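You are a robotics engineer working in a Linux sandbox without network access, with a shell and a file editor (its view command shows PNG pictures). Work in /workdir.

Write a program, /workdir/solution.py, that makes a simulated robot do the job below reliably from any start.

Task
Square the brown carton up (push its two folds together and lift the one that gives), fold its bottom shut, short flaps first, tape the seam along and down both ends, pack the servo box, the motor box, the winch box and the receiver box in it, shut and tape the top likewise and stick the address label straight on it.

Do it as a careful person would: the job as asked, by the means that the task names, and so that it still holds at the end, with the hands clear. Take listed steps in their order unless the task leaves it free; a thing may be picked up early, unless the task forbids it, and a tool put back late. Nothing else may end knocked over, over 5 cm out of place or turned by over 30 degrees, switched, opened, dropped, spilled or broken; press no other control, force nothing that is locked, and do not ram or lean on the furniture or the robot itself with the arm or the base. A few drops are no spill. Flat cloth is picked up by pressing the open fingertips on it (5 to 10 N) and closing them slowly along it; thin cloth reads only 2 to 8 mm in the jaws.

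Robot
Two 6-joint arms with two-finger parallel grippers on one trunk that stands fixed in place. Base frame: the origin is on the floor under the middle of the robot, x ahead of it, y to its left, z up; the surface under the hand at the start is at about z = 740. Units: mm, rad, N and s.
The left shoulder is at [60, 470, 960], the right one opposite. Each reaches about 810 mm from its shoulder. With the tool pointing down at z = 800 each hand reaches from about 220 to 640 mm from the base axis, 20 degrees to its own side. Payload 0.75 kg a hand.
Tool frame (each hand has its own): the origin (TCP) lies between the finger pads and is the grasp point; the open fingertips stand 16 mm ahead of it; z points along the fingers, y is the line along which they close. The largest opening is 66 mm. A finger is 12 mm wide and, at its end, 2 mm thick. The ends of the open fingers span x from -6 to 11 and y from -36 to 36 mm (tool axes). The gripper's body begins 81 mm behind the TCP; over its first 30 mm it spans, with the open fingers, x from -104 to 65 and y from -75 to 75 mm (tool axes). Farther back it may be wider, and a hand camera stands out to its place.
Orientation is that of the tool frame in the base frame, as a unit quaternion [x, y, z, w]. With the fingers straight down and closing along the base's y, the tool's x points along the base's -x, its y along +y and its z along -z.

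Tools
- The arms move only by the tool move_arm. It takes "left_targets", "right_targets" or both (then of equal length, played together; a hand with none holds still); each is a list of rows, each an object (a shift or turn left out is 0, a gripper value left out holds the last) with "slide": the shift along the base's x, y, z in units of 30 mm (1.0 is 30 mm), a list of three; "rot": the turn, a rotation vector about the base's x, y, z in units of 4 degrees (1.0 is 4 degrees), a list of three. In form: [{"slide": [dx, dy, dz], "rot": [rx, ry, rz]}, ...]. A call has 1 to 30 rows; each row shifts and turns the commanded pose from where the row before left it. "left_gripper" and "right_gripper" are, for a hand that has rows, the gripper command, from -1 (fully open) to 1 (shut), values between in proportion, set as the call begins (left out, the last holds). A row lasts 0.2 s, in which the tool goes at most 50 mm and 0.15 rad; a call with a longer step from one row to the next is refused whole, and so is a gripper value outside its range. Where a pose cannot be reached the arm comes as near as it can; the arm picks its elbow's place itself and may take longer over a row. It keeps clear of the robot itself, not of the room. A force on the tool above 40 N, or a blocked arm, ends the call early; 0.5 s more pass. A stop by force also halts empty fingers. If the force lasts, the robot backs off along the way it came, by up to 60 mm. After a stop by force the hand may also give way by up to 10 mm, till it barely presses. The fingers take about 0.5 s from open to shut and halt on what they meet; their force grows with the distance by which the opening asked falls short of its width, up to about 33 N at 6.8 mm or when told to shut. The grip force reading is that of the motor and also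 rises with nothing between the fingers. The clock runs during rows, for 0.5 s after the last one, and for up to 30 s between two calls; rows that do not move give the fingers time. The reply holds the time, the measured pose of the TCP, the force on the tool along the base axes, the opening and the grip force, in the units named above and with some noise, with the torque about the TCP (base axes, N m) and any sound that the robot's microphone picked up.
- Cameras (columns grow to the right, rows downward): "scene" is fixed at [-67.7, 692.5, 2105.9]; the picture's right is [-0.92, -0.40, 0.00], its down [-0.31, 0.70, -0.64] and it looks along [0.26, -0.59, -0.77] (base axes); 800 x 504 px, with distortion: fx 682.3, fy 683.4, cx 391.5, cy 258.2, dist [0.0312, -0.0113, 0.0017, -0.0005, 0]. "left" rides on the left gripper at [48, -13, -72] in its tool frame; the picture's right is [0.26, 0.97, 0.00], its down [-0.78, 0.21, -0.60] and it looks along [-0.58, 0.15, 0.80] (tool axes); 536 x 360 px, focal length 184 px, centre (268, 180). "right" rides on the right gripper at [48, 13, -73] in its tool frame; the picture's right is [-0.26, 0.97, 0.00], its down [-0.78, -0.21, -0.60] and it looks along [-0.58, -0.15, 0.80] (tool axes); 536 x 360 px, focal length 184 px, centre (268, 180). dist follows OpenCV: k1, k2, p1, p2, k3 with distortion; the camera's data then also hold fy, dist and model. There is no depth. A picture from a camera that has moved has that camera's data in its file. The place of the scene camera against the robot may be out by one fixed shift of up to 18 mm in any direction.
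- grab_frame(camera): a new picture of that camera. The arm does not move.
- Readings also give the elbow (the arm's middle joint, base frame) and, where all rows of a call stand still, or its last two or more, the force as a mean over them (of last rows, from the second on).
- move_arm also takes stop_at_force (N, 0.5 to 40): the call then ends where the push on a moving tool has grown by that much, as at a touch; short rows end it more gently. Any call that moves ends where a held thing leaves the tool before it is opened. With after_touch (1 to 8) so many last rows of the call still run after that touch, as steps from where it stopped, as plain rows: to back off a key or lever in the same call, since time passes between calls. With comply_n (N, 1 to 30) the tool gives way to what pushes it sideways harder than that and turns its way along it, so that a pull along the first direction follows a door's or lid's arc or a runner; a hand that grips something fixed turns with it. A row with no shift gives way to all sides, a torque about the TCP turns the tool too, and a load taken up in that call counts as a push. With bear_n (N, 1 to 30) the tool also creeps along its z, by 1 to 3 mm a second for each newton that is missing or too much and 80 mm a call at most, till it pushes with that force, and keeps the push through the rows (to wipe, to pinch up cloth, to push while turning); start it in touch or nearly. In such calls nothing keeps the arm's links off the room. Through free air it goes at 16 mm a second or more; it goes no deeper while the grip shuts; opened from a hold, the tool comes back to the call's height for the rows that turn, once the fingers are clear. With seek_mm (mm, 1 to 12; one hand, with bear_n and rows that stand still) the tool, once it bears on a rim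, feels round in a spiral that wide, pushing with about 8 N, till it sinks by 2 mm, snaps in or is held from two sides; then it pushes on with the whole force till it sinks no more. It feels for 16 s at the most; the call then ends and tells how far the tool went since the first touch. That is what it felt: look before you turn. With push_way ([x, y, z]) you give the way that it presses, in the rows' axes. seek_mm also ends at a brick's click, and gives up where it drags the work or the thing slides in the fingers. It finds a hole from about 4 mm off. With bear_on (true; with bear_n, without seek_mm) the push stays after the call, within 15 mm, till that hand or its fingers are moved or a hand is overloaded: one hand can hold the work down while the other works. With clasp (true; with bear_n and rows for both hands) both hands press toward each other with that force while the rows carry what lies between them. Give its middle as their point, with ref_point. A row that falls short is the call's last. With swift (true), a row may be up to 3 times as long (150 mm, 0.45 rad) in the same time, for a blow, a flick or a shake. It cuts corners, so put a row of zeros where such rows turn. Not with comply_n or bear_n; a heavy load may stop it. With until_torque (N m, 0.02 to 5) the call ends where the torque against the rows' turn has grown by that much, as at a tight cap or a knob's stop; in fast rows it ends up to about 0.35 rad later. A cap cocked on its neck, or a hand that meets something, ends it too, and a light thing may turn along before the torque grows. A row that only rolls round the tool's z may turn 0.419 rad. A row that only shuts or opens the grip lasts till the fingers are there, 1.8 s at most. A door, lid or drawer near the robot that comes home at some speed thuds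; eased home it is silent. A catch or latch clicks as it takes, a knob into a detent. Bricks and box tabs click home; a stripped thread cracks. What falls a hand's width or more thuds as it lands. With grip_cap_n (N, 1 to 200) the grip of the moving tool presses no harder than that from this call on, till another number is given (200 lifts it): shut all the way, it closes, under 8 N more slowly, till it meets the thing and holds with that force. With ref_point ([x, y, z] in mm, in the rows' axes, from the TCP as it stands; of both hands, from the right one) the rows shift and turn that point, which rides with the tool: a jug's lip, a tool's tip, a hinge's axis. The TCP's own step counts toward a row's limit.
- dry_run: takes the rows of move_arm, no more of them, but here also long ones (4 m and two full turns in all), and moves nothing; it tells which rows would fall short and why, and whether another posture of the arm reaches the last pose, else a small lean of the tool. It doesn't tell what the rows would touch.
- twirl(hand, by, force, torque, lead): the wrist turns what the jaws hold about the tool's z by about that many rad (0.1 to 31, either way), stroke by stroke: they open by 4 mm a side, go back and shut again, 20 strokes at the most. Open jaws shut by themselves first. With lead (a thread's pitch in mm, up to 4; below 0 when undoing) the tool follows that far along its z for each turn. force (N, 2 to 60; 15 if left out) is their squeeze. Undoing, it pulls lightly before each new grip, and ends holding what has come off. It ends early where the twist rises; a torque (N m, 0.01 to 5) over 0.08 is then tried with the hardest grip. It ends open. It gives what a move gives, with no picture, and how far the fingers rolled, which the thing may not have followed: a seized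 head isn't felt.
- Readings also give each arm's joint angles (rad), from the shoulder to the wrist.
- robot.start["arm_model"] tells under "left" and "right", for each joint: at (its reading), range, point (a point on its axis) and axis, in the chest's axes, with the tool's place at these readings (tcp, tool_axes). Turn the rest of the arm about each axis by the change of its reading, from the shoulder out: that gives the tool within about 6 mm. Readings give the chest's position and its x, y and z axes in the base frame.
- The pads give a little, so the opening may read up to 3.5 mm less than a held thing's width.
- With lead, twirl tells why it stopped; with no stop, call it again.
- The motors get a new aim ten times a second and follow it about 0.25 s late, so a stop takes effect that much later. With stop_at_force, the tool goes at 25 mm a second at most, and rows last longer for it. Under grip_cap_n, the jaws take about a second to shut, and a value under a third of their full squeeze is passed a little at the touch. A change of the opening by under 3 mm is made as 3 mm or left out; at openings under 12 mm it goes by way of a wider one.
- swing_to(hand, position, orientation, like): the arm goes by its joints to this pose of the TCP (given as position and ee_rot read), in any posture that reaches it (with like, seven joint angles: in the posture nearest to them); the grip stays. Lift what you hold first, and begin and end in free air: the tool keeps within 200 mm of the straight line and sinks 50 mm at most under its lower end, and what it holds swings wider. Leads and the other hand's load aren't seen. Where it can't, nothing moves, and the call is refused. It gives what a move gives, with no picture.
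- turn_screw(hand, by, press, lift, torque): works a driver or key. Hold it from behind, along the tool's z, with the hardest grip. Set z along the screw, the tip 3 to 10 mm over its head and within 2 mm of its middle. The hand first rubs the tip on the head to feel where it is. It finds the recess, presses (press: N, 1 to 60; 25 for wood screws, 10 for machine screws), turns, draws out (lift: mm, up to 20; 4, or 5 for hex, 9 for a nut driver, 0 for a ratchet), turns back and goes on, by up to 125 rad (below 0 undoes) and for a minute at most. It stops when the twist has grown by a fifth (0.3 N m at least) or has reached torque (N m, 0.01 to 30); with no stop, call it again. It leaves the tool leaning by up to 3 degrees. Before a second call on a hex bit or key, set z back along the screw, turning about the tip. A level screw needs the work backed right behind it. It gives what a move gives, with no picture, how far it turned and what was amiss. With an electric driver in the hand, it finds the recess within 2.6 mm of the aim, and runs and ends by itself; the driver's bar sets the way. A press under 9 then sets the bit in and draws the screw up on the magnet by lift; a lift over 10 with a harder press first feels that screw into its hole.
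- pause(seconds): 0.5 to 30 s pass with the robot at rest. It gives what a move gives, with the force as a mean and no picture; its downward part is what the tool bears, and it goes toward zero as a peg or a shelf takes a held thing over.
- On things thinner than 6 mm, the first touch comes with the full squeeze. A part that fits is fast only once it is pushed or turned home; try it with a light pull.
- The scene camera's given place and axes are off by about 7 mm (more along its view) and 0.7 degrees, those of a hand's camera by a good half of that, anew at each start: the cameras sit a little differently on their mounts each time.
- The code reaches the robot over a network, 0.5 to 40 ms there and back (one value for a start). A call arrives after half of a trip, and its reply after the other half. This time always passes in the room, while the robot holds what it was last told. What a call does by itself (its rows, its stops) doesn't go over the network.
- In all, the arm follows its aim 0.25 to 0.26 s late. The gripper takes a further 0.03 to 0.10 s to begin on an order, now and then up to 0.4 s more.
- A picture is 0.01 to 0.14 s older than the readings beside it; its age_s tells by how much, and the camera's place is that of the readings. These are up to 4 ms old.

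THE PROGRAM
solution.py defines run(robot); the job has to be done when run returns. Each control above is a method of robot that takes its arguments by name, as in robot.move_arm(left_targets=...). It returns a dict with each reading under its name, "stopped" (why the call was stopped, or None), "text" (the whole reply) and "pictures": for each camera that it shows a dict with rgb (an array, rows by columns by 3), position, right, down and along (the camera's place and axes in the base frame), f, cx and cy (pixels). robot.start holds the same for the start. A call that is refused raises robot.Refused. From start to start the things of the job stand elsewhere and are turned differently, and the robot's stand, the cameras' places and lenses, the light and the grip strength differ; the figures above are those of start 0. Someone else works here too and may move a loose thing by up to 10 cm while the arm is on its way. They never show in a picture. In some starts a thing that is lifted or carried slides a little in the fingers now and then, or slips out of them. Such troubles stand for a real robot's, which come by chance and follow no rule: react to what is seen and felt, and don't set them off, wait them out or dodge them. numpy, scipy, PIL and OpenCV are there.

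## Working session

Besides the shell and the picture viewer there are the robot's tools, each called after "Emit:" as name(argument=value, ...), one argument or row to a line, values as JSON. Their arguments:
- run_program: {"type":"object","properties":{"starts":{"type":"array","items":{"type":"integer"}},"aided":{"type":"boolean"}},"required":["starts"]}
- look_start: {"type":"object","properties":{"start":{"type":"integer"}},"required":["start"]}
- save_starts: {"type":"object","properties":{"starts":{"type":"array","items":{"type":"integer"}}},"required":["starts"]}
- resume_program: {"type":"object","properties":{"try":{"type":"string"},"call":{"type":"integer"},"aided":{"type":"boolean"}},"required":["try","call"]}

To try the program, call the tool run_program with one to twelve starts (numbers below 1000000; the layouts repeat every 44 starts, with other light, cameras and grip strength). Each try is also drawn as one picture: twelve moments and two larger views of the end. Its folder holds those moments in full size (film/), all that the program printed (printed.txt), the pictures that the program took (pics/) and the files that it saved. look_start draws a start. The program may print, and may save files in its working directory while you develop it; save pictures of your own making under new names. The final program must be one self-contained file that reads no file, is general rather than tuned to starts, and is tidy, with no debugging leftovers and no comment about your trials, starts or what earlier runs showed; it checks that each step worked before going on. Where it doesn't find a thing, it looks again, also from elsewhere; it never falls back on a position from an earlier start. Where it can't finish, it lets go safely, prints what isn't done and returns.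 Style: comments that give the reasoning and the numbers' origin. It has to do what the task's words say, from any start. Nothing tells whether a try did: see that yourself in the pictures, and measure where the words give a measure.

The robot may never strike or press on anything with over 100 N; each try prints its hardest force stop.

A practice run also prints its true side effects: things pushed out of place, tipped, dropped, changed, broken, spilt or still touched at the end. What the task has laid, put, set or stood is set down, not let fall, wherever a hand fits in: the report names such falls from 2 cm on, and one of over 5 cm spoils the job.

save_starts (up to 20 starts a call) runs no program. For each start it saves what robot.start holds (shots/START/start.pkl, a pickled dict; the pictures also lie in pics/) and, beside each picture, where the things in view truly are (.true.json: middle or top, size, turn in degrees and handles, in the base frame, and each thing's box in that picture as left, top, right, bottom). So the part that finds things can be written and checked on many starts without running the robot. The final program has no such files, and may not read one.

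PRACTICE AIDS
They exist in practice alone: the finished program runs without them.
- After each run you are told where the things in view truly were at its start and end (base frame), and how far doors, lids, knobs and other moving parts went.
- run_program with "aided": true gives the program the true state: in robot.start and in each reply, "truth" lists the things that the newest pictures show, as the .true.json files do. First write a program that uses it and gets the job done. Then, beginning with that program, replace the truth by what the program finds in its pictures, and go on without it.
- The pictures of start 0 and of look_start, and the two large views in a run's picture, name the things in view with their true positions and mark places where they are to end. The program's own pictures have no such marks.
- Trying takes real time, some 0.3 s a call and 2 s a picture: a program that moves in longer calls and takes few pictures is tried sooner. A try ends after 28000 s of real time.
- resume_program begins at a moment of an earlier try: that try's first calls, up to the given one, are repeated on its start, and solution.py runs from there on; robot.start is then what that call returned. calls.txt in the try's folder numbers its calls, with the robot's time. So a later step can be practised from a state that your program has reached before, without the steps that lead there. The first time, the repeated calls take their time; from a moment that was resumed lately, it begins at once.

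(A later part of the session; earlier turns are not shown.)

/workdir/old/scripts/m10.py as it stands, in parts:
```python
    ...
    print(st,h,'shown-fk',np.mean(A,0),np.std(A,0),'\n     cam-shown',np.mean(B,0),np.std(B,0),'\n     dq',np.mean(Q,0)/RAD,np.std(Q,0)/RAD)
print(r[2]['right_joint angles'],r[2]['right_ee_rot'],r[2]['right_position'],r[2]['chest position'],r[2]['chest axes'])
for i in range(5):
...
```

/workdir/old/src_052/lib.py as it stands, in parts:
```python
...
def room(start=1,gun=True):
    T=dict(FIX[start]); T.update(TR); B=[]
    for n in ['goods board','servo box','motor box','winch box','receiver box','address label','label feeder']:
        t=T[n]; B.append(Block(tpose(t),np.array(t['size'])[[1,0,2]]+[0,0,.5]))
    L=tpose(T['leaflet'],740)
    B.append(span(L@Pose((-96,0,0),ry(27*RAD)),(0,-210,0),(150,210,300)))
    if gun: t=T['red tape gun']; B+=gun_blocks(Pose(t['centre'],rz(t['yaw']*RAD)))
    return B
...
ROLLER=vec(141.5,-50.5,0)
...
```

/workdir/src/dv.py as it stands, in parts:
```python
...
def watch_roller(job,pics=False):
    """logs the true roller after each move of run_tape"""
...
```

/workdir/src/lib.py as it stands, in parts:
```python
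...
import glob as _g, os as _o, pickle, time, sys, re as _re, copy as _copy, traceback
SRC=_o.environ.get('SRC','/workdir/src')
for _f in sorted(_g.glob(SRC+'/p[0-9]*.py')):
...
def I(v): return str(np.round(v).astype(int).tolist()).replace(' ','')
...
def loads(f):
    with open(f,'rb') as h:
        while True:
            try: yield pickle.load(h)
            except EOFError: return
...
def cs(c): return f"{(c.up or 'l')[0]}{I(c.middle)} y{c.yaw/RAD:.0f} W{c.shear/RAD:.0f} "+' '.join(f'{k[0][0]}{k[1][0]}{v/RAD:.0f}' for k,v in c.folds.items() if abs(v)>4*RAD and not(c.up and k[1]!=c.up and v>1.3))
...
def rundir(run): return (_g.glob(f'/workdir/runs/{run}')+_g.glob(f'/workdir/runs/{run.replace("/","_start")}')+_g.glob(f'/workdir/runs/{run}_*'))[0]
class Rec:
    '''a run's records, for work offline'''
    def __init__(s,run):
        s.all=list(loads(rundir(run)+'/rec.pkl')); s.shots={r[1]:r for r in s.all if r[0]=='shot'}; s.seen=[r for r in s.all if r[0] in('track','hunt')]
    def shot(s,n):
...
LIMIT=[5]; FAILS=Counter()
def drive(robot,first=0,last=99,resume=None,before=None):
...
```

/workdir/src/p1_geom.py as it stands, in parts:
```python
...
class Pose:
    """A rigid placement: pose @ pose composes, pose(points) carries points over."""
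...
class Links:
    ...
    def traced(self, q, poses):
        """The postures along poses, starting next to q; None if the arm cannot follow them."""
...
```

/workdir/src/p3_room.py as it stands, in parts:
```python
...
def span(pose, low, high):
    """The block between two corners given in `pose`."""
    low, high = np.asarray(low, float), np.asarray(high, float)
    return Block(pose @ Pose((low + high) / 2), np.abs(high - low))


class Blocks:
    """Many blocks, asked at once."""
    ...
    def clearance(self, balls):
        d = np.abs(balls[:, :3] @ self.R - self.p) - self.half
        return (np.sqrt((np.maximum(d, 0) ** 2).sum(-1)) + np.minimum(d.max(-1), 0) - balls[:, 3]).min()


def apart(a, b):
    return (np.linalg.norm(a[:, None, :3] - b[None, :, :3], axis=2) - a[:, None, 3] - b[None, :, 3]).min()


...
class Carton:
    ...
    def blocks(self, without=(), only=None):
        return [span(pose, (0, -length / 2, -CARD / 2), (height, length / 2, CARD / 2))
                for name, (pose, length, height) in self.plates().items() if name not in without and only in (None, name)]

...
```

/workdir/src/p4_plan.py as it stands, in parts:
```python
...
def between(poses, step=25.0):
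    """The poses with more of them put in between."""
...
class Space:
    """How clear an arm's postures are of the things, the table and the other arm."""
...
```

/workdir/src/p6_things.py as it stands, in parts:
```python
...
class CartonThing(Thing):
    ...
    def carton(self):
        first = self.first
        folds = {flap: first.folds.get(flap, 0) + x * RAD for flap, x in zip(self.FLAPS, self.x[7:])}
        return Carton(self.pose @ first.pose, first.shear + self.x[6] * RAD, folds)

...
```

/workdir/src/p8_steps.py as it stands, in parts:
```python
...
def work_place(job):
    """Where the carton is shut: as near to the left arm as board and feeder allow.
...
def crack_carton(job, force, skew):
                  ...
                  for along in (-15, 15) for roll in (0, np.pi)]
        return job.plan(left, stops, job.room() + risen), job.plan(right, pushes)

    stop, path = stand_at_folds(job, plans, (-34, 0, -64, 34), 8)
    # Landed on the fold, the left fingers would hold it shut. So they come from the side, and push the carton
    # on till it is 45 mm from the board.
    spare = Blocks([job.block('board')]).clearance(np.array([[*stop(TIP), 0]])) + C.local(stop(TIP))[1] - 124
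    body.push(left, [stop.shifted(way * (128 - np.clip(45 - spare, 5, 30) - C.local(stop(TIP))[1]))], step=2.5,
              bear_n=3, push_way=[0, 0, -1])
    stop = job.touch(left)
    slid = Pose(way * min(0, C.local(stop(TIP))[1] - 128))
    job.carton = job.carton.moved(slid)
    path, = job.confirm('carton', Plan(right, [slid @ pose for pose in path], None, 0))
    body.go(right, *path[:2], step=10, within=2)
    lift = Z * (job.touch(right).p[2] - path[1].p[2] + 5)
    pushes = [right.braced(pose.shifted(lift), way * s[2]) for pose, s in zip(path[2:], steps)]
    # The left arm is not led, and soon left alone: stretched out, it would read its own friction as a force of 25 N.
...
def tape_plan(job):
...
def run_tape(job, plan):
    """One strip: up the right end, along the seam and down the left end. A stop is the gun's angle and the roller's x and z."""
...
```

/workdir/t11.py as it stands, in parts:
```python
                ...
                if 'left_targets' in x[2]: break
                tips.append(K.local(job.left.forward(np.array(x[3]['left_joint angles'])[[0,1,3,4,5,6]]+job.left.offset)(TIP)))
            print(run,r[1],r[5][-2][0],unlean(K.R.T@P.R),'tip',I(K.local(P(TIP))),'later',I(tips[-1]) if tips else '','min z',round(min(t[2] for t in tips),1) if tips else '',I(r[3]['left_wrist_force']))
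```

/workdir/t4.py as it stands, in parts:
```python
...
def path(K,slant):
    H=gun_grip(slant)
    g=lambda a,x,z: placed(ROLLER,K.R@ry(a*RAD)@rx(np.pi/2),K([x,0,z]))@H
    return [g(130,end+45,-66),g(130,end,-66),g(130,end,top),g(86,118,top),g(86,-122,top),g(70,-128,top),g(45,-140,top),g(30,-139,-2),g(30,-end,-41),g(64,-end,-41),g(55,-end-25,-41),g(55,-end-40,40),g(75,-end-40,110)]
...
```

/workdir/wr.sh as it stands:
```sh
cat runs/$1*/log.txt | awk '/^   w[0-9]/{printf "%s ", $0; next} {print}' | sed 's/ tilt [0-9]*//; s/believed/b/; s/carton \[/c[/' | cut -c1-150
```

```bash
cd /workdir; bash wr.sh 113
```

```text
264 t419 run_tape 
  269 track carton slr 181/77%/2.2 b[355,-199,876] y53 W89 fb88 lb88 bb89 rb86 | err[-1,0,0] y1 W-0 
  269 track gun slr 148/76%/2.6 [604,-385,934] y143 held[47,-18,-10][-1,10,1] | err[2,-1,2] y1
   w21.6 F [12,6,-11] line [599] 272 b [162,-1,-74] 130 true [161,2,-76] 130 side 1 c[0,1,0] 1
   w21.6 F [12,6,-12] line [599] 275 b [163,1,-66] 128 true [162,3,-68] 128 side 2 c[0,1,0] 1
   w21.6 F [11,7,-10] line [599] 278 b [139,0,-65] 128 true [137,3,-68] 128 side 1 c[1,1,0] 1
   w22.2 F [17,4,-12] line [602] 281 b [132,0,-56] 130 true [136,-2,-66] 127 side 3 c[0,1,0] 1
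   w23.2 F [17,6,-11] line [602] 284 b [124,0,-54] 131 true [136,-2,-72] 124 side 4 c[0,1,0] 1
   >>285 heard: rip
   w23.2 F [5,-3,-14] line [602] 287 b [123,0,-29] 130 true [136,0,-49] 123 side 2 c[0,1,1] 1
   >>288 heard: rip
   w23.2 F [5,-2,-12] line [602] 290 b [122,1,2] 130 true [136,1,-19] 123 side 3 c[0,1,1] 1
   w23.2 F [-11,-5,-1] line [604] 293 b [130,3,15] 128 true [145,8,-5] 120 side 4 c[1,1,0] 1
   w23.2 F [2,1,2] line [604] 296 b [142,0,-1] 126 true [158,4,-21] 118 side 3 c[1,1,0] 1
   w22.6 F [12,7,-9] line [604] 299 b [139,-1,21] 117 true [152,5,7] 111 side 4 c[1,1,0] 1
   w22.6 F [12,7,-7] line [604] 302 b [140,-1,24] 116 true [152,4,11] 111 side 5 c[1,1,0] 1
   w21.6 F [10,7,-6] line [604] 305 b [103,1,23] 86 true [105,7,18] 85 side 9 c[1,1,0] 1
   w21.6 F [0,1,6] line [606] 308 b [105,2,19] 86 true [105,4,14] 85 side 10 c[1,1,0] 1
   w21.6 F [9,6,7] line [608] 311 b [71,3,19] 84 true [71,0,14] 84 side 12 c[1,1,0] 1
   >>312 heard: snap
   w21.6 F [9,7,7] line [608] 314 b [26,2,19] 84 true [27,-2,14] 84 side 13 c[1,1,0] 1
   w21.6 F [7,6,9] line [608] 317 b [-15,1,19] 85 true [-14,-4,14] 84 side 13 c[1,1,0] 1
   w21.6 F [3,8,7] line [614] 329 b [-64,2,20] 85 true [-65,-3,13] 84 side 16 c[1,1,1] 1
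   w21.6 F [5,-10,10] line [614] 332 b [-113,0,20] 85 true [-115,-5,14] 85 side 16 c[1,1,1] 1
   w21.6 F [1,2,-14] line [619] 335 b [-113,1,14] 84 true [-112,-3,14] 83 side 16 c[1,2,1] 1
   w21.6 F [5,-9,-7] line [620] 338 b [-128,2,29] 70 true [-130,2,30] 69 side 13 c[1,2,1] 1
   w21.6 F [2,1,3] line [620] 341 b [-129,1,23] 70 true [-131,4,23] 70 side 10 c[1,2,1] 1
  344 track carton slr 146/84%/1.8 b[356,-198,876] y54 W88 fb88 lb88 bb89 rb86 | err[0,-1,-1] y1 W-1 fb=53
  344 track gun slr 141/73%/2.6! [253,-116,1104] y-20 held[50,-17,-5][-1,5,0] | err[1,-1,4] y-1
   w21.6 F [8,-7,-4] line [623] 347 b [-141,-3,4] 45 true [-140,-5,2] 44 side 1 c[0,1,1] 1
   w21.6 F [-2,0,-12] line [623] 350 b [-142,-1,8] 45 true [-139,-3,6] 44 side 2 c[0,1,1] 1
   w21.6 F [-9,8,-8] line [623] 353 b [-140,1,15] 45 true [-140,-4,12] 45 side 3 c[0,1,1] 1
   w21.6 F [7,-5,-1] line [623] 356 b [-139,1,-5] 35 true [-138,-6,-8] 35 side 3 c[0,1,1] 1
   >>357 heard: rip
   w22.4 F [-14,7,-10] line [626] 359 b [-127,1,6] 31 true [-136,-6,-9] 35 side 4 c[0,1,1] 1
   >>360 heard: rip
   w23.2 F [-7,0,4] line [629] 362 b [-121,1,-13] 30 true [-136,-8,-34] 37 side 5 c[0,1,1] 1
   >>363 heard: rip
   w23.2 F [-6,2,3] line [629] 365 b [-119,-1,-30] 30 true [-137,-8,-53] 38 side 4 c[1,1,1] 1
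   w23.2 F [-15,8,-9] line [632] 368 b [-116,0,-34] 40 true [-141,-7,-54] 49 side 4 c[5,1,1] 1
   w23.2 F [-15,9,-10] line [632] 371 b [-115,0,-36] 47 true [-151,-1,-53] 55 side 2 c[14,1,1] -1
   w23.2 F [-15,9,-8] line [632] 374 b [-117,0,-38] 53 true [-163,5,-53] 61 side -0 c[21,1,1] -3
   w23.4 F [7,-7,-1] line [634] 377 b [-148,-5,-44] 57 true [-194,8,-58] 65 side -5 c[22,-1,1] -3
   w23.4 F [7,-8,-2] line [634] 380 b [-164,-1,-47] 58 true [-210,11,-60] 65 side -2 c[22,-1,1] -3
   >>381 heard: snap
   w23.4 F [-1,1,-13] line [634] 383 b [-179,2,29] 58 true [-224,14,16] 65 side -2 c[22,-1,1] -3
   w23.4 F [-8,10,-4] line [634] 386 b [-179,2,33] 58 true [-227,13,19] 66 side -2 c[22,-1,1] -3
   w23.2 F [-9,8,-5] line [634] 389 b [-176,1,31] 58 true [-223,12,18] 66 side -1 c[22,-1,1] -3
   w23.2 F [-3,1,-11] line [635] 392 b [-177,2,111] 75 true [-224,12,105] 82 side -0 c[22,-1,1] -3
   w23.2 F [-8,10,0] line [635] 395 b [-176,2,113] 75 true [-226,11,108] 83 side 1 c[22,-1,1] -3
   w23.2 F [-4,11,0] line [635] 398 b [-174,0,111] 75 true [-224,9,105] 83 side -1 c[22,-1,1] -3
403 t528 put_gun_back
  405 track gun sr 147/80%/2.5 [220,-102,1304] y-28 held[53,-11,-4][-1,4,7] | err[2,-2,3] y-4
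     right room 0 (59, 73, -80) slack 232 q5 -1.7
  412 track gun slr 81/65%/3.6! [399,-652,983] y-54 held[46,-14,-21][0,19,4] | err[-4,0,0] y-1
     right room 0 (74, 61, -78) slack 197 q5 -1.7
DONE 4 min cpu 10
```

```bash
cd /workdir; cat cl.py; cat > t37.py <<'E'
# sounds by stage of run_tape
import sys,glob; sys.path.insert(0,'src')
from lib import *
for pat in sys.argv[1:]:
  for d in sorted(glob.glob(f'runs/{pat}_*')):
    out=[]
    for r in loads(d+'/rec.pkl'):
        if r[0]=='ck' and r[2]=='run_tape':
            if out: print('  ',' '.join(out))
            job=pickle.loads(r[3]); out=[d.split('/')[1],str(r[1]),job.carton.up[0]+':']
        if r[0]=='call' and any(n=='run_tape' for n,l in r[5]):
            names=[n for n,l in r[5]]; h=r[3].get('heard','') or ''
            h=h.replace('rip','r').replace(', ','').replace('snap','S')
            k='T' if 'on_top' in names or ('roll' in names and r[2].get('push_way',[0,0,0])[2]<-0.9) else 'W' if 'roll' in names else ''
            if k: out.append(k+h+('!' if r[3]['stopped'] else ''))
            elif h or r[3]['stopped']: out.append('('+h+('!' if r[3]['stopped'] else '')+')')
    if out: print('  ',' '.join(out))
E
python t37.py 112 104 102 101
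```

```text
# cl.py run from to [hand]: the recorded moves
import sys; sys.path.insert(0,'src'); from lib import *
R=Rec(sys.argv[1]); lo,hi=map(int,sys.argv[2:4])
for r in R.all:
    if r[0]=='call' and lo<=r[1]<=hi:
        _,n,a,rep,H,st=r; s=f"{n} {st[-1][0][:8]}:{st[-1][1]}" if st else f'{n}'
        s+=' '+' '.join(f'{k}={v}' for k,v in a.items() if k in('bear_n','bear_on','clasp'))
        for h in SIDE:
            if (h+'_targets' in a or a.get('hand')==h) and h[0] in (sys.argv[4:]+['lr'])[0]:
                q0,lag,q1,goal,pose,qd=H[h]
                s+=f" | {h[0].upper()}{len(a.get(h+'_targets',[]))} at{I(pose.p)} e{I(pose.p-goal.p)} dq{I((q1-qd)/RAD*10)} F{I(rep[h+'_wrist_force'])} w{rep[h+'_gripper_width']:.0f}"
        print(s+(' STOP' if rep['stopped'] else ''))
   112_start10 264 b: W W W Wrrr T T TS T T T Wr Wr Wr W W W (S)
   112_start10 438 b: W W W Wr T T TS T T T Wr Wr Wr W W W (S)
   112_start10 597 b: W W Wr Wr T T TS T T T Wr Wr Wr W W W (S)
   112_start10 766 b: W W W Wr T T TS T T T Wr Wr Wr W W W (S)
   112_start10 922 b: W W Wr Wr T T TS T T T Wr Wr Wr W W W (S)
   112_start10 1080 b: W W Wr Wr T T TS T T T Wr Wr Wr W W W (S)
   112_start10 1242 b: W W W Wr T T TS T (r) T TSr Wr Wr Wr WS
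   112_start10 1367 b: W W W Wr T T TS T T T Wr Wr Wr WS
   112_start10 1495 b: W W W Wr Tr Tr Tr Tr Tr Trr Wr Wr Wr WS
   112_start12 238 b: W W W W (r) T Tr Tr Tr Tr Trr W W Wr Wr W WS
   112_start12 367 b: W W W Wr (r) Tr Tr Tr Tr Tr Trr W Wr Wr Wr WS
   112_start12 916 t: Wr W WrSr Wrr Tr Tr Tr Tr Trr Tr W Wr Wr Wr WSrS
   112_start8 235 b: W W Wr Wrr Tr Tr Tr Tr Trr Tr Wr Wr Wr WS
   112_start8 710 t: Wr W WrSr Wrr (r) T Tr Tr Tr Tr Trr W W W WS W Wr Wr W W (r!)
   112_start8 842 t: Wr W WrSr Wrr Tr Tr Tr Tr Tr Trr W W W W W Wr Wr W W (r!)
   112_start8 969 t: Wr W WrSr Wrr Tr Tr Tr Tr Tr Trr W W W WS W Wr Wr W Wr (r) (!)
   112_start8 1100 t: Wr W WrSr Wrr Tr Tr Trr Tr Tr Trr Wr Wr Wr WSrS
   112_start9 236 b: W W Wr Wr (r) T Tr Tr Tr Trr Tr Wr Wr Wr WS
   112_start9 774 t: Wr Wr WrSr Wr Tr Tr Tr Tr Trr Tr Wr W W W WSr (rr) (!)
   112_start9 904 t:
   112_start9 966 t:
   112_start9 1040 t: Wr Wr WrSr Wr Tr Tr Tr Tr Tr Trr W WS W W W W W Wr W (rr) (!)
   112_start9 1176 t: Wr Wr WrSr Wrr Tr Tr Tr Tr Trr Tr Wr Wr Wr WSrS
   104_start1 249 b: W Wr Tr Tr Tr Tr Trr Tr Wr Wr WS
   104_start4 247 b: W Wr (r) T Tr Tr Tr Trr Tr Wr Wr WS
   104_start5 261 b: W Wrr Tr Tr Tr Tr Trr Tr Wrr Wr WS
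   104_start5 655 t: Wr WrSrr Tr Tr Tr Tr Tr Trr Wr Wrr W WS
   104_start7 223 b: W Wr (r) Tr Tr T T
   104_start7 319 b: W W (r) (r) T Tr Tr Tr Trr Tr W WS W W W W W W W
   104_start7 441 b: (!)
   104_start7 507 b: (!)
   104_start7 586 b: W W (r) T Tr Tr Tr Trr Tr W WS W W W W W W W
   104_start7 718 b: W W (r) (r) T Tr Tr Tr Trr Tr W WS W W W W W W W
```

```bash
cd /workdir; cat > solution.py <<'E'
import sys; sys.path.insert(0,'/workdir/src')
import lib
from lib import *
def before(job):
    watch_roller(job); lib.run_tape(job,tape_plan(job))
def run(robot):
    t=robot.start['time_s']
    cks=[(run,r) for run in ('112/8','112/9','112/10','112/12') for r in loads(rundir(run)+'/rec.pkl') if r[0]=='call' and abs(r[3]['time_s']-t)<40 and np.abs(np.subtract(r[3]['right_joint angles'],robot.start['right_joint angles'])).max()<0.004 and np.abs(np.subtract(r[3]['left_joint angles'],robot.start['left_joint angles'])).max()<0.004]
    run=cks[0][0]
    LIMIT[0]=1; drive(robot,0,0,resume=(run,{'112/8':710,'112/9':774,'112/10':264}[run]),before=before)
E
```

```text
(no output)
```

Emit:
resume_program(
  try="112_start8",
  call=710,
  aided=true,
)

```text
start 8: the program ran to its end; ended at 1172 s after 154 calls; force stops 0; side effects: none; picture: runs/114_start8/film.png
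truly, at the start (base frame, mm): brown carton middle [459.0, -171.0, 742.0], turned -95.0 degrees; servo box middle [376.0, 163.0, 765.0], turned -87.0 degrees; brown carton inside top [415.0, -167.0, 828.0], turned -95.0 degrees; motor box middle [382.0, 63.0, 769.0], turned -87.0 degrees; winch box middle [470.0, 168.0, 767.0], turned -87.0 degrees; receiver box middle [476.0, 68.0, 761.0], turned -87.0 degrees; address label middle [619.0, 82.0, 815.0], turned -90.0 degrees; brown carton left bottom flap middle [373.0, -128.0, 749.0], turned to 0.0 degrees (shut 90.0, open 0.0); brown carton front bottom flap middle [366.0, -163.0, 742.0], turned to 0.0 degrees (shut 90.0, open 0.0); goods board middle [426.0, 116.0, 744.0], turned -87.0 degrees; brown carton left wall middle [462.0, -136.0, 749.0], turned to 2.0 degrees (shut 90.0, open 0.0); brown carton back bottom flap middle [352.0, -332.0, 752.0], turned to 0.0 degrees (shut 90.0, open 0.0); brown carton back wall middle [445.0, -340.0, 752.0], turned to 178.0 degrees (shut 90.0, open 0.0); brown carton left top flap middle [552.0, -143.0, 749.0], turned to 0.0 degrees (shut 90.0, open 0.0); brown carton right bottom flap middle [353.0, -368.0, 745.0], turned to -0.0 degrees (shut 90.0, open 0.0); brown carton front top flap middle [553.0, -178.0, 742.0], turned to 0.0 degrees (shut 90.0, open 0.0)
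truly, at the end (base frame, mm): brown carton middle [483.0, -72.0, 792.0], turned -36.0 degrees; address label middle [619.0, 82.0, 815.0], turned -90.0 degrees; red tape gun middle [580.0, -543.0, 769.0], turned 14.0 degrees; brown carton back wall middle [382.0, -214.0, 792.0], turned to 90.9 degrees (shut 90.0, open 0.0); brown carton back top flap middle [408.0, -179.0, 843.0], turned to 90.0 degrees (shut 90.0, open 0.0); brown carton right top flap middle [496.0, -189.0, 839.0], turned to 90.0 degrees (shut 90.0, open 0.0)
truly, parts that move: brown carton left bottom flap turns from 90 (shut) to 0 (open) degrees: 0 at the start, -30.5 to 97.8 on the way, 89.7 at the end; brown carton front bottom flap turns from 90 (shut) to 0 (open) degrees: 0 at the start, -1.5 to 90.3 on the way, 90 at the end; brown carton left wall turns from 90 (shut) to 0 (open) degrees: 2 at the start, 2 to 135 on the way, 89.1 at the end; brown carton back bottom flap turns from 90 (shut) to 0 (open) degrees: 0 at the start, -15.5 to 90.3 on the way, 90 at the end; brown carton back wall turns from 90 (shut) to 0 (open) degrees: 178 at the start, 45 to 178 on the way, 90.9 at the end; brown carton left top flap turns from 90 (shut) to 0 (open) degrees: 0 at the start, -0.1 to 90.6 on the way, 90 at the end; brown carton right bottom flap turns from 90 (shut) to 0 (open) degrees: -0 at the start, -2.1 to 104.4 on the way, 89.7 at the end; brown carton front top flap turns from 90 (shut) to 0 (open) degrees: 0 at the start, -17.3 to 90.3 on the way, 90.3 at the end
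DONE
```

```bash
cd /workdir; bash wr.sh 114
```

```text
710 t1024 run_tape 
  715 track carton slr 210/95%/1.6 t[432,-143,794] y54 W88 ft90 lt82 bt94 rt88 | err[0,-1,2] y0 W-1 lt=90
  715 track gun slr 131/83%/2.5 [683,-329,854] y145 held[49,-17,-6][0,6,0] | err[2,-2,-1] y1
   w21.7 F [13,9,-14] line [599] 718 b [161,-1,-76] 130 true [159,-2,-73] 130 side 1 c[0,1,-2] -0
   w21.7 F [13,9,-15] line [599] 721 b [164,1,-65] 128 true [164,-1,-63] 127 side 2 c[0,1,-2] -0
   w21.7 F [12,9,-13] line [599] 724 b [139,2,-65] 128 true [137,-1,-64] 128 side 2 c[0,1,-2] -0
   >>725 heard: rip
   w22.0 F [15,7,-14] line [602] 727 b [131,0,-55] 131 true [136,-6,-61] 128 side 2 c[0,1,-2] -0
   w22.8 F [16,7,-10] line [602] 730 b [125,0,-50] 131 true [135,-5,-62] 125 side 4 c[0,1,-2] -0
   >>731 heard: rip, snap, rip
   w23.2 F [15,8,-14] line [602] 733 b [119,0,-27] 130 true [136,-4,-46] 122 side 3 c[0,1,-2] -0
   >>734 heard: rip, rip
   w23.6 F [13,6,-13] line [602] 736 b [117,0,4] 131 true [137,-3,-18] 121 side 4 c[0,1,-2] -0
   w21.7 F [-11,-7,0] line [604] 739 b [127,1,16] 128 true [125,4,12] 127 side 3 c[0,1,-2] -0
   w21.7 F [-11,-7,0] line [604] 742 b [140,-2,-3] 126 true [140,0,-7] 125 side 4 c[0,1,-2] -0
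   w21.7 F [12,8,-11] line [604] 745 b [138,0,21] 116 true [138,0,17] 115 side 2 c[0,1,-2] -0
   w21.7 F [12,9,-10] line [604] 748 b [140,0,23] 116 true [139,0,21] 115 side 3 c[0,1,-2] -0
   w21.7 F [10,9,-9] line [604] 751 b [104,2,24] 86 true [107,3,22] 85 side 3 c[0,1,-2] -0
   w21.7 F [10,9,-8] line [604] 754 b [104,-1,22] 86 true [108,1,20] 85 side 4 c[0,1,-2] -0
   >>755 heard: rip
   w21.7 F [1,0,6] line [606] 757 b [106,4,16] 85 true [108,0,14] 85 side 5 c[0,1,-2] -0
   >>758 heard: rip
   w21.7 F [8,7,6] line [608] 760 b [76,3,15] 84 true [76,-4,14] 83 side 7 c[0,1,-2] -0
   >>761 heard: rip
   w21.7 F [6,6,6] line [608] 763 b [31,4,16] 84 true [33,-5,13] 83 side 9 c[0,1,-2] -0
   >>764 heard: rip
   w21.7 F [5,7,7] line [608] 766 b [-10,0,16] 84 true [-9,-9,14] 83 side 8 c[0,1,-2] -0
   >>777 heard: rip
   w21.7 F [4,7,6] line [614] 779 b [-61,3,16] 84 true [-57,-7,13] 83 side 10 c[1,1,-2] -0
   >>780 heard: rip, rip
   w21.7 F [3,8,7] line [614] 782 b [-108,0,16] 84 true [-106,-9,14] 83 side 9 c[1,1,-2] -0
   w21.7 F [0,0,-8] line [619] 785 b [-107,5,14] 84 true [-106,-9,14] 83 side 12 c[1,1,-2] -0
   w21.7 F [1,-2,-11] line [620] 788 b [-128,1,20] 70 true [-127,4,21] 70 side 3 c[0,1,-2] -0
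  791 track carton slr 200/94%/1.5 t[433,-143,794] y54 W89 ft92 lt82 bt94 rt88 | err[0,-1,2] y-0 W-0 lt=90
  791 track gun slr 126/83%/2.5 [331,-65,1014] y-32 held[53,-18,-5][0,5,0] | err[-1,-2,0] y-1
   w21.7 F [5,-8,0] line [623] 794 b [-141,3,26] 45 true [-140,1,27] 45 side 3 c[0,1,-2] -0
   w21.7 F [6,-9,0] line [623] 797 b [-139,0,14] 45 true [-139,1,16] 45 side 0 c[0,1,-2] -0
   w21.7 F [6,-8,2] line [623] 800 b [-139,0,-5] 35 true [-138,1,-3] 36 side 1 c[0,1,-2] -0
   >>801 heard: rip
   w22.0 F [-9,8,-12] line [626] 803 b [-129,1,6] 30 true [-136,0,-1] 34 side 1 c[0,1,-2] -0
   >>804 heard: rip
   w23.2 F [-7,3,2] line [629] 806 b [-118,0,-13] 30 true [-135,-2,-31] 38 side 2 c[0,1,-2] -0
   >>807 heard: rip, snap, rip
   w23.6 F [-1,-7,3] line [629] 809 b [-117,-1,-31] 30 true [-136,-2,-52] 39 side 2 c[0,0,-2] -0
   >>810 heard: snap
   w23.6 F [-8,8,-14] line [632] 812 b [-112,-1,-38] 41 true [-138,0,-55] 51 side 2 c[0,0,-2] 0
   w23.6 F [0,-3,-13] line [634] 815 b [-156,-2,-40] 57 true [-186,0,-50] 66 side -1 c[0,0,-2] 0
   w23.6 F [3,-6,0] line [634] 818 b [-167,2,-38] 59 true [-195,2,-47] 68 side 3 c[0,0,-2] 0
   w23.2 F [4,-9,0] line [634] 821 b [-169,1,-44] 58 true [-194,1,-53] 67 side 2 c[0,0,-2] 0
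   w23.2 F [1,0,-13] line [634] 824 b [-177,0,26] 58 true [-203,2,17] 66 side 1 c[0,0,-2] 0
   w23.2 F [-5,11,-11] line [634] 827 b [-178,0,31] 58 true [-206,2,21] 67 side 1 c[0,0,-2] 0
   w22.0 F [1,2,-9] line [635] 830 b [-177,0,110] 75 true [-187,3,108] 78 side 1 c[0,0,-2] 0
   w22.0 F [-4,13,-3] line [635] 833 b [-177,2,113] 75 true [-188,2,111] 78 side 2 c[0,0,-2] 0
   w22.0 F [-4,12,-5] line [635] 836 b [-177,0,109] 75 true [-188,2,108] 78 side 2 c[0,0,-2] 0
841 t1126 put_gun_back
  843 track gun sr 144/79%/3.0 [300,-44,1223] y-29 held[56,-15,-4][0,6,3] | err[1,-2,0] y-9
     right room 0 (76, 72, -75) slack 109 q5 -1.7
  851 track gun slr 192/80%/2.2 [578,-567,975] y-25 held[55,-15,-5][1,5,2] | err[-1,1,-2] y-1
     right room 0 (76, 71, -75) slack 108 q5 -1.7
DONE 3 min cpu 8
```

```bash
cd /workdir; cat > t38.py <<'E'
# t38.py run from to: believed roller in run_tape
import sys; sys.path.insert(0,'src')
from lib import *
R=Rec(sys.argv[1]); lo,hi=map(int,sys.argv[2:4])
A=R.all
for i,r in enumerate(A):
    if r[0]=='call' and lo<=r[1]<=hi and 'right_targets' in r[2]:
        nxt=next(x for x in A[i:] if x[0] in('track','ck')); job=pickle.loads(nxt[5] if nxt[0]=='track' else nxt[3])
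        if 'tape gun' not in job.held: continue
        K=job.carton.rim; q0,lag,q1,goal,pose,qd=r[4]['right']
        def f(p):
            G=K.inv()@p@job.held['tape gun'][1]; return f'{I(G(ROLLER))}{np.arctan2(-G.R[2,0],G.R[0,0])/RAD:.0f}'
        print(r[1],[l for n,l in r[5] if n=='run_tape'],'goal',f(goal),'at',f(pose),'w',r[3]['right_gripper_width'],'F',I(K.R.T@r[3]['right_wrist_force']),r[3].get('heard') or '',(r[3]['stopped'] or '')[:30],'q',I(q1/RAD))
E
python t38.py 112/8 745 780; python lg.py 112/8 745 800 -a;  python t38.py 114/8 785 820
```

```text
745 [614] goal [-70,-11,12]86 at [-59,2,13]84 w 21.7 F [5,7,7] rip  q [42,6,135,-13,-62,3]
746 [614] goal [-118,-13,12]86 at [-109,1,14]85 w 21.7 F [3,8,6] rip, rip  q [52,5,137,-2,-62,-4]
747 [619] goal [-109,1,32]85 at [-109,6,14]84 w 21.7 F [-1,-1,-8]   q [52,6,137,-2,-65,-4]
748 [620] goal [-128,0,20]70 at [-127,-1,21]70 w 21.7 F [1,0,-14]   q [64,4,132,11,-52,-27]
752 [623] goal [-140,0,14]45 at [-140,5,27]45 w 21.7 F [5,-8,0]   q [78,11,128,25,-57,-60]
753 [623] goal [-140,0,14]45 at [-141,1,14]45 w 21.7 F [6,-8,-2]   q [79,13,128,26,-58,-61]
754 [623] goal [-139,0,-6]35 at [-140,0,-6]35 w 21.7 F [5,-6,1]   q [83,21,126,29,-64,-70]
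755 [626] goal [-116,0,11]29 at [-120,2,15]28 w 21.7 F [-5,8,-11]   q [82,20,127,26,-63,-76]
756 [626] goal [-105,-2,11]29 at [-106,0,15]28 w 21.7 F [-5,10,-9]   q [80,19,129,25,-63,-75]
757 [626] goal [-97,-2,19]26 at [-98,-2,18]25 w 21.7 F [-5,8,-14]   q [79,19,129,24,-63,-76]
758 [626] goal [-91,0,28]23 at [-93,1,26]22 w 21.7 F [0,-2,-11] snap  q [79,19,129,23,-62,-79]
759 [629] goal [-91,-1,6]23 at [-91,1,14]21 w 21.7 F [0,2,4]   q [79,23,129,23,-67,-79]
760 [629] goal [-91,-2,-12]23 at [-90,2,6]19 w 21.7 F [2,-3,7] rip  q [80,25,129,22,-69,-80]
761 [632] goal [-99,-4,-35]41 at [-92,3,-10]36 w 23.6 F [-5,7,-3] rip  q [75,20,132,18,-69,-62]
762 [632] goal [-99,-6,-37]47 at [-92,1,-12]42 w 23.9 F [-4,6,0]   q [72,17,133,16,-68,-56]
763 [632] goal [-101,-8,-40]52 at [-93,0,-15]47 w 24.3 F [-5,7,0]   q [70,15,134,14,-67,-49]
764 [634] goal [-166,0,-46]58 at [-146,3,-33]53 w 28.5 F [0,0,2] rip stopped in row 9 (right hand): q [76,18,130,22,-66,-47]
765 [] goal [-146,3,87]53 at [-152,-1,71]55 w 22.0 F [-1,0,-13] rip  q [77,1,125,30,-45,-58]
768 [] goal [407,-24,227]1 at [408,-23,227]2 w 21.7 F [-13,-6,-5] snap  q [-7,24,90,-78,-85,-27]
769 [] goal [491,-251,47]15 at [492,-250,49]15 w 21.7 F [-16,0,-4]   q [-33,36,80,-115,-99,-15]
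770 [] goal [491,-251,47]15 at [492,-253,44]16 w 21.7 F [16,0,-7]   q [-33,36,81,-115,-98,-15]
771 [] goal [491,-251,47]15 at [492,-252,45]16 w 21.7 F [17,1,-6]   q [-33,35,81,-115,-98,-15]
772 [] goal [491,-251,47]15 at [492,-250,48]15 w 21.7 F [16,0,-8]   q [-32,35,81,-114,-98,-16]
##### 112_start8
>>745 r 746 rr
 751 slr 200/93%/1.5 t[433,-143,794] y54 W89 ft92 lt82 bt94 rt88 | err[0,-1,2] y0 W-1 lt=90
 751 gun slr 128/84%/2.5 [330,-67,1015] y-35 held[52,-17,-5][0,5,0] | err[-1,-2,1] y-1
>>758 snap 760 r 761 r 764 r
>>764 stopped in row 9 (right hand): the arm was blocked L[-1,0,2] R[0,0,2]
!!764 run_tape: Trouble('the right hand was stopped or lost its hold') line [634, 590]
Once more, as the right hand was stopped or lost its hold.
>>765 r
765 put_gun_back
 767 gun sr 189/72%/2.5! [278,-29,1058] y-37 held[54,-15,-5][0,5,3] | err[-1,-1,0] y-0
     right room 0 (76, 72, -75) slack 109 q5 -1.7
>>768 snap
 775 gun slr 169/84%/2.3 [575,-568,976] y-26 held[52,-15,-7][1,7,3] | err[-2,1,-2] y-0
     right room 0 (62, 71, -74) slack 151 q5 -1.5
 791 gun sr 123/94%/2.1 [574,-543,769] y13 | err[-3,2,0] y0
 792 s 125/95%/3.2 t[432,-146,794] y54 W89 ft90 lt82 bt55 rt88 | err[-1,-3,2] y0 W0 lt=90 bt=90
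 795 sr 211/82%/1.9 t[433,-146,794] y54 W89 ft89 lt82 bt56 rt88 | err[0,-3,2] y0 W0 lt=90 bt=90
795 check_tape
 798 l 140/94%/1.8 t[432,-143,794] y54 W89 ft90 lt90 bt90 rt90 | err[-2,0,2] y0 W0
 800 l 82/93%/1.9 t[432,-143,794] y54 W89 ft90 lt90 bt90 rt90 | err[-1,0,2] y0 W0
786 [620] goal [-128,0,20]70 at [-128,1,20]70 w 21.7 F [1,-2,-11]   q [63,4,132,10,-52,-27]
792 [623] goal [-140,0,14]45 at [-141,3,26]45 w 21.7 F [5,-8,0]   q [79,11,128,26,-57,-61]
795 [623] goal [-140,0,14]45 at [-139,0,14]45 w 21.7 F [6,-9,0]   q [79,12,128,27,-57,-61]
798 [623] goal [-139,0,-6]35 at [-139,0,-5]35 w 21.7 F [6,-8,2]   q [83,20,126,29,-63,-69]
801 [626] goal [-116,0,11]28 at [-129,1,6]30 w 22.0 F [-9,8,-12] rip  q [82,20,127,27,-63,-73]
804 [629] goal [-107,-1,-11]28 at [-118,0,-13]30 w 23.2 F [-7,3,2] rip  q [81,23,128,25,-67,-71]
807 [629] goal [-106,-2,-29]28 at [-117,-1,-31]30 w 23.6 F [-1,-7,3] rip, snap, rip  q [81,26,128,24,-69,-70]
810 [632] goal [-104,-1,-35]40 at [-112,-1,-38]41 w 23.6 F [-8,8,-14] snap  q [76,22,131,20,-67,-58]
813 [634] goal [-166,0,-46]58 at [-156,-2,-40]57 w 23.6 F [0,-3,-13]   q [77,18,130,25,-64,-45]
816 [634] goal [-166,0,-46]58 at [-167,2,-38]59 w 23.6 F [3,-6,0]   q [78,18,130,24,-65,-43]
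819 [634] goal [-166,0,-46]58 at [-169,1,-44]58 w 23.2 F [4,-9,0]   q [78,19,129,24,-65,-43]
```

```bash
cd /workdir; python lg.py 112/12 215 300 -a; python t38.py 112/12 244 262; python lg.py 112/12 345 375 -a; python t38.py 112/12 372 385
```

```text
##### 112_start12
 215 slr 311/91%/1.6 b[392,-153,876] y55 W89 fb90 lb86 bb35 rb86 | err[-2,0,-1] y0 W0
 223 slr 246/92%/1.5 b[391,-156,876] y55 W89 fb88 lb85 bb90 rb86 | err[-1,0,-1] y0 W0
223 take_gun
     right room 0 (25, 13, -161) slack 165 q5 -0.7
 229 gun slr 213/86%/1.4 [551,-527,769] y8 | err[-2,1,0] y-0
 238 gun sr 163/72%/3.4! [559,-538,960] y-32 held[55,-14,15][0,3,4] | err[-2,2,3] y1
238 run_tape
 244 slr 171/91%/2.1 b[391,-157,876] y54 W88 fb86 lb85 bb88 rb86 | err[-1,0,-1] y-1 W0
 244 gun slr 182/72%/2.4! [645,-336,933] y149 held[56,-16,16][1,6,2] | err[0,0,2] y3
>>260 r 262 r 263 r 264 r 276 r 277 rr
 283 slr 222/92%/1.5 b[391,-156,876] y56 W88 fb83 lb85 bb89 rb86 | err[-1,1,-1] y1 W-0
 283 gun slr 212/64%/2.6! [285,-83,1104] y-43 held[62,-18,12][1,8,0] | err[-2,-2,2] y-4
>>291 r 292 r 294 snap
245 [599] goal [157,-1,-74]128 at [154,-2,-84]129 w 21.6 F [13,8,-11]   q [-5,36,95,-64,-70,83]
246 [599] goal [157,-1,-74]128 at [157,0,-74]128 w 21.6 F [13,7,-12]   q [-5,35,96,-64,-70,82]
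247 [599] goal [132,-1,-74]128 at [132,-1,-73]128 w 21.6 F [12,7,-11]   q [-3,32,102,-61,-70,78]
248 [602] goal [107,-1,-56]134 at [122,-1,-60]131 w 22.3 F [16,7,-11]   q [-3,30,105,-60,-68,81]
249 [602] goal [95,1,-56]134 at [109,0,-56]132 w 23.5 F [15,5,-12]   q [-2,28,107,-58,-68,79]
250 [602] goal [94,0,-26]134 at [107,0,-32]131 w 23.7 F [6,0,-13]   q [-2,24,107,-60,-66,83]
251 [602] goal [94,0,6]134 at [106,-1,0]131 w 23.7 F [4,0,-14]   q [-2,21,105,-63,-64,88]
252 [604] goal [135,-1,-10]126 at [124,1,8]127 w 22.3 F [-12,-6,-3]   q [-3,22,100,-66,-65,89]
253 [604] goal [135,-1,-10]126 at [135,-2,-12]126 w 22.1 F [1,1,1]   q [-3,24,100,-66,-65,86]
254 [604] goal [133,-1,15]116 at [133,-1,9]116 w 21.6 F [13,7,-8]   q [-1,16,102,-67,-62,81]
255 [604] goal [133,-1,15]116 at [133,-1,15]116 w 21.6 F [9,5,-9]   q [-1,16,102,-67,-62,82]
256 [604] goal [105,-1,11]86 at [106,1,14]86 w 21.6 F [10,7,-6]   q [11,-2,119,-61,-54,49]
257 [604] goal [105,-1,11]86 at [104,-1,14]86 w 21.6 F [10,8,-5]   q [11,-3,120,-60,-54,48]
258 [604] goal [105,-1,11]86 at [105,-1,13]85 w 21.6 F [2,3,3]   q [11,-3,120,-60,-54,47]
259 [604] goal [105,-1,11]86 at [105,-1,13]86 w 21.6 F [-6,-8,-2]   q [11,-3,120,-60,-54,47]
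260 [604] goal [105,-1,11]86 at [105,0,13]86 w 21.6 F [-7,-7,-1] rip  q [11,-3,120,-60,-54,48]
261 [606] goal [105,-1,4]86 at [106,4,13]86 w 21.6 F [-1,-1,6]   q [11,-3,120,-58,-55,45]
262 [608] goal [65,-5,4]86 at [70,0,13]85 w 21.6 F [7,6,6] rip  q [17,-8,127,-53,-52,40]
##### 112_start12
 348 slr 307/96%/1.3 b[391,-157,876] y55 W88 fb90 lb90 bb90 rb90 | err[-2,1,-1] y0 W0
 353 slr 291/92%/1.3 b[391,-163,876] y55 W88 fb90 lb90 bb90 rb90 | err[-2,-1,-1] y0 W0
353 take_gun
     right room 0 (17, 20, -168) slack 151 q5 -0.6
 357 gun slr 207/90%/1.4 [574,-520,769] y6 | err[-2,1,0] y0
 367 gun slr 159/63%/2.7! [568,-544,971] y-36 held[48,-17,-5][0,8,1] | err[-2,3,1] y-0
367 run_tape
 372 slr 198/92%/1.9 b[391,-165,876] y55 W88 fb90 lb90 bt-4 bb90 rb90 | err[-1,-1,-1] y0 W0
 372 gun slr 166/72%/2.3! [645,-343,935] y146 held[48,-17,-6][1,9,1] | err[1,0,2] y2
373 [599] goal [160,0,-71]128 at [152,-2,-83]130 w 21.6 F [12,7,-11]   q [-3,39,95,-59,-69,81]
374 [599] goal [160,0,-71]128 at [157,0,-72]128 w 21.6 F [0,0,-12]   q [-3,37,95,-59,-70,80]
375 [599] goal [160,0,-71]128 at [160,0,-70]128 w 21.6 F [0,-1,-12]   q [-3,37,95,-59,-69,80]
376 [599] goal [135,0,-71]128 at [135,0,-69]128 w 21.6 F [12,8,-12]   q [-1,34,101,-56,-70,76]
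377 [602] goal [108,0,-50]135 at [123,-1,-53]133 w 22.3 F [16,5,-13]   q [-1,32,104,-54,-68,80]
378 [602] goal [101,0,-50]135 at [115,0,-51]133 w 23.2 F [17,5,-11]   q [-1,31,105,-53,-68,79]
379 [602] goal [98,0,-20]135 at [110,-1,-27]133 w 23.7 F [10,3,-13]   q [0,27,106,-55,-65,82]
380 [602] goal [98,1,12]135 at [109,0,6]133 w 23.7 F [6,-1,-13] rip  q [0,23,104,-57,-63,87]
381 [604] goal [138,0,-7]126 at [127,1,14]127 w 22.1 F [-11,-6,-1] rip  q [-1,24,99,-61,-65,87]
382 [604] goal [138,0,-7]126 at [136,0,-7]126 w 21.9 F [2,0,0]   q [-1,26,99,-60,-65,83]
383 [604] goal [136,0,19]116 at [139,-1,12]116 w 21.6 F [12,7,-8]   q [0,20,101,-62,-63,78]
384 [604] goal [136,0,19]116 at [135,-1,19]115 w 21.6 F [13,7,-8]   q [1,18,102,-62,-62,78]
385 [604] goal [105,0,15]86 at [102,0,18]87 w 21.6 F [10,8,-7]   q [12,1,118,-56,-57,45]
```

```bash
cd /workdir; python lg.py 112/9 880 1045 -a | cut -c1-150; cat > t39.py <<'E'
import sys; sys.path.insert(0,'src')
from lib import *
R=Rec(sys.argv[1])
for n in map(int,sys.argv[2:]):
    ck=[r for r in R.all if r[0]=='ck' and r[1]==n][0]; job=pickle.loads(ck[3]); p=tape_plan(job); print(n,'room',p.room,job.held['tape gun'][1].p,cs(job.carton),work_place(job))
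    sp=Space(job.body,job.right,job.room())
    for q in job.right.traced(p.posture,between(p.path)):
        balls=job.right.balls(q); b=balls[balls[:,3]>6]
        print('  ',[round(Blocks([k]).clearance(b)) for k in list(job.room())+[span(Pose(), (-400, -1200, 600), (1400, 1200, TABLE))]],'other',round(apart(balls,sp.other)-5),'work',round(Blocks(job.carton.blocks()).clearance(balls[balls[:,3]>11.5])))
E
python t39.py 112/9 774 904 966 1040
```

```text
##### 112_start9
 882 slr 203/74%/1.6! t[412,-167,794] y54 W89 ft90 lt90 bt90 rt90 | err[-1,-2,2] y0 W-0
 882 hunt slr found t[412,-167,794] y54 W89 ft90 lt90 bt90 rt90 | err[-1,-2,2] y0 W0
 882 slr 204/73%/1.5! t[412,-167,794] y54 W89 ft90 lt90 bt90 rt90 | err[-1,-2,2] y0 W0
 884 slrr 272/77%/1.3 t[412,-166,794] y54 W89 ft90 lt90 bt90 rt90 | err[-1,-2,2] y1 W0
884 take_gun
     right room 0 (30, 13, -161) slack 208 q5 -0.7
 891 gun slr 135/87%/1.5 [483,-543,769] y12 | err[0,0,0] y1
 904 gun slr 164/74%/2.6! [482,-572,973] y-36 held[48,-18,-6][0,7,1] | err[1,0,-1] y-0
904 run_tape
     right room -6 (49, 96, 40) slack 114 q5 -1.2
  !!904 run_tape: Trouble('the right hand has no room for its next step') line [597]
Once more, as the right hand has no room for its next step.
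905 put_gun_back
 908 gun slr 206/77%/2.5 [481,-573,1097] y-36 held[48,-17,-6][-1,7,1] | err[1,0,-2] y0
     right room 0 (62, 73, -72) slack 232 q5 -1.6
 915 gun slr 164/75%/2.6! [461,-578,974] y-41 held[48,-17,-6][0,8,1] | err[1,0,-2] y-1
     right room 0 (63, 73, -73) slack 230 q5 -1.6
 931 gun sr 144/94%/1.8 [462,-544,769] y12 | err[-1,2,0] y1
 933 sr 44/95%/3.0 t[411,-172,794] y54 W89 ft90 lt90 bt90 rt90 | err[-3,-4,2] y1 W-0
933 hold_seam
 938 slr 150/90%/1.9 t[414,-170,794] y53 W89 ft90 lt90 bt90 rt90 | err[-1,-1,2] y0 W-0
 943 slr 116/72%/2.1! t[415,-179,794] y54 W88 ft90 lt90 bt90 rt90 | err[-3,-3,2] y0 W-1
 943 hunt slr no
 946 slrr 193/76%/1.6 t[415,-179,794] y53 W88 ft90 lt90 bt90 rt90 | err[-3,-2,2] y0 W-1
946 take_gun
     right room 0 (30, 13, -161) slack 220 q5 -0.7
 952 gun slr 137/93%/1.5 [464,-546,769] y12 | err[1,0,0] y1
 966 gun slr 165/73%/2.6! [462,-576,973] y-37 held[48,-17,-7][0,9,1] | err[1,1,-2] y-0
966 run_tape
     right room -8 (48, 97, 39) slack 113 q5 -1.2
  !!966 run_tape: Trouble('the right hand has no room for its next step') line [597]
Once more, as the right hand has no room for its next step.
967 put_gun_back
 970 gun slr 193/74%/2.7! [462,-578,1107] y-37 held[48,-17,-8][0,8,1] | err[1,0,-3] y0
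     right room 0 (63, 73, -72) slack 229 q5 -1.6
 976 gun slr 155/78%/2.6 [460,-578,974] y-41 held[48,-17,-7][0,9,1] | err[1,0,-1] y-0
     right room 0 (64, 73, -72) slack 227 q5 -1.6
 992 gun sr 146/95%/1.8 [463,-543,769] y12 | err[-1,2,0] y1
 994 sr 50/96%/2.8 t[414,-182,794] y53 W88 ft90 lt90 bt90 rt90 | err[-3,-3,2] y0 W-1
994 slide_shut [398,-160]
 1002 slr 233/88%/1.4 t[417,-181,794] y53 W89 ft90 lt90 bt90 rt90 | err[0,-1,2] y0 W-0
 1010 slr 254/93%/1.2 t[400,-158,794] y51 W89 ft90 lt90 bt90 rt90 | err[0,-1,2] y0 W-0
1010 hold_seam
 1020 slr 228/93%/1.3 t[401,-159,794] y51 W89 ft90 lt90 bt90 rt90 | err[0,-1,2] y0 W0
 1025 slr 210/84%/1.6 t[403,-169,794] y52 W90 ft90 lt90 bt90 rt90 | err[-1,-2,2] y1 W0
1025 take_gun
     right room 0 (30, 13, -161) slack 220 q5 -0.7
 1031 gun slr 139/91%/1.5 [464,-545,769] y11 | err[0,0,0] y0
 1040 gun slr 169/75%/2.5! [463,-575,970] y-36 held[49,-17,-5][0,7,1] | err[0,1,-2] y-1
1040 run_tape
774 room 0.35176022243851435 [ 47.7 -17.9  -4.7] t[407,-154,794] y53 W88 ft90 lt89 bt93 rt102 [ 397.6 -160. ]
   [265, 289, 0, 242, 261, 12] other 254 work 39
   [255, 278, 13, 252, 248, 12] other 238 work 22
904 room -6.070353235815162 [ 48.1 -17.7  -5.5] t[412,-166,794] y54 W89 ft90 lt90 bt90 rt90 [ 397.6 -160. ]
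   [275, 298, -6, 234, 272, 12] other 231 work 39
   [265, 288, 6, 243, 259, 12] other 215 work 22
966 room -7.684985785488067 [ 47.6 -17.3  -7.4] t[415,-179,794] y53 W88 ft90 lt90 bt90 rt90 [ 397.6 -160. ]
   [288, 312, -8, 224, 286, 12] other 229 work 39
   [278, 302, 5, 233, 273, 12] other 213 work 22
1040 room 6.352973769707944 [ 49.1 -17.3  -5.4] t[403,-169,794] y52 W90 ft90 lt90 bt90 rt90 [ 397.6 -160. ]
   [282, 306, 6, 226, 277, 12] other 232 work 39
   [271, 295, 19, 236, 264, 12] other 216 work 22
```

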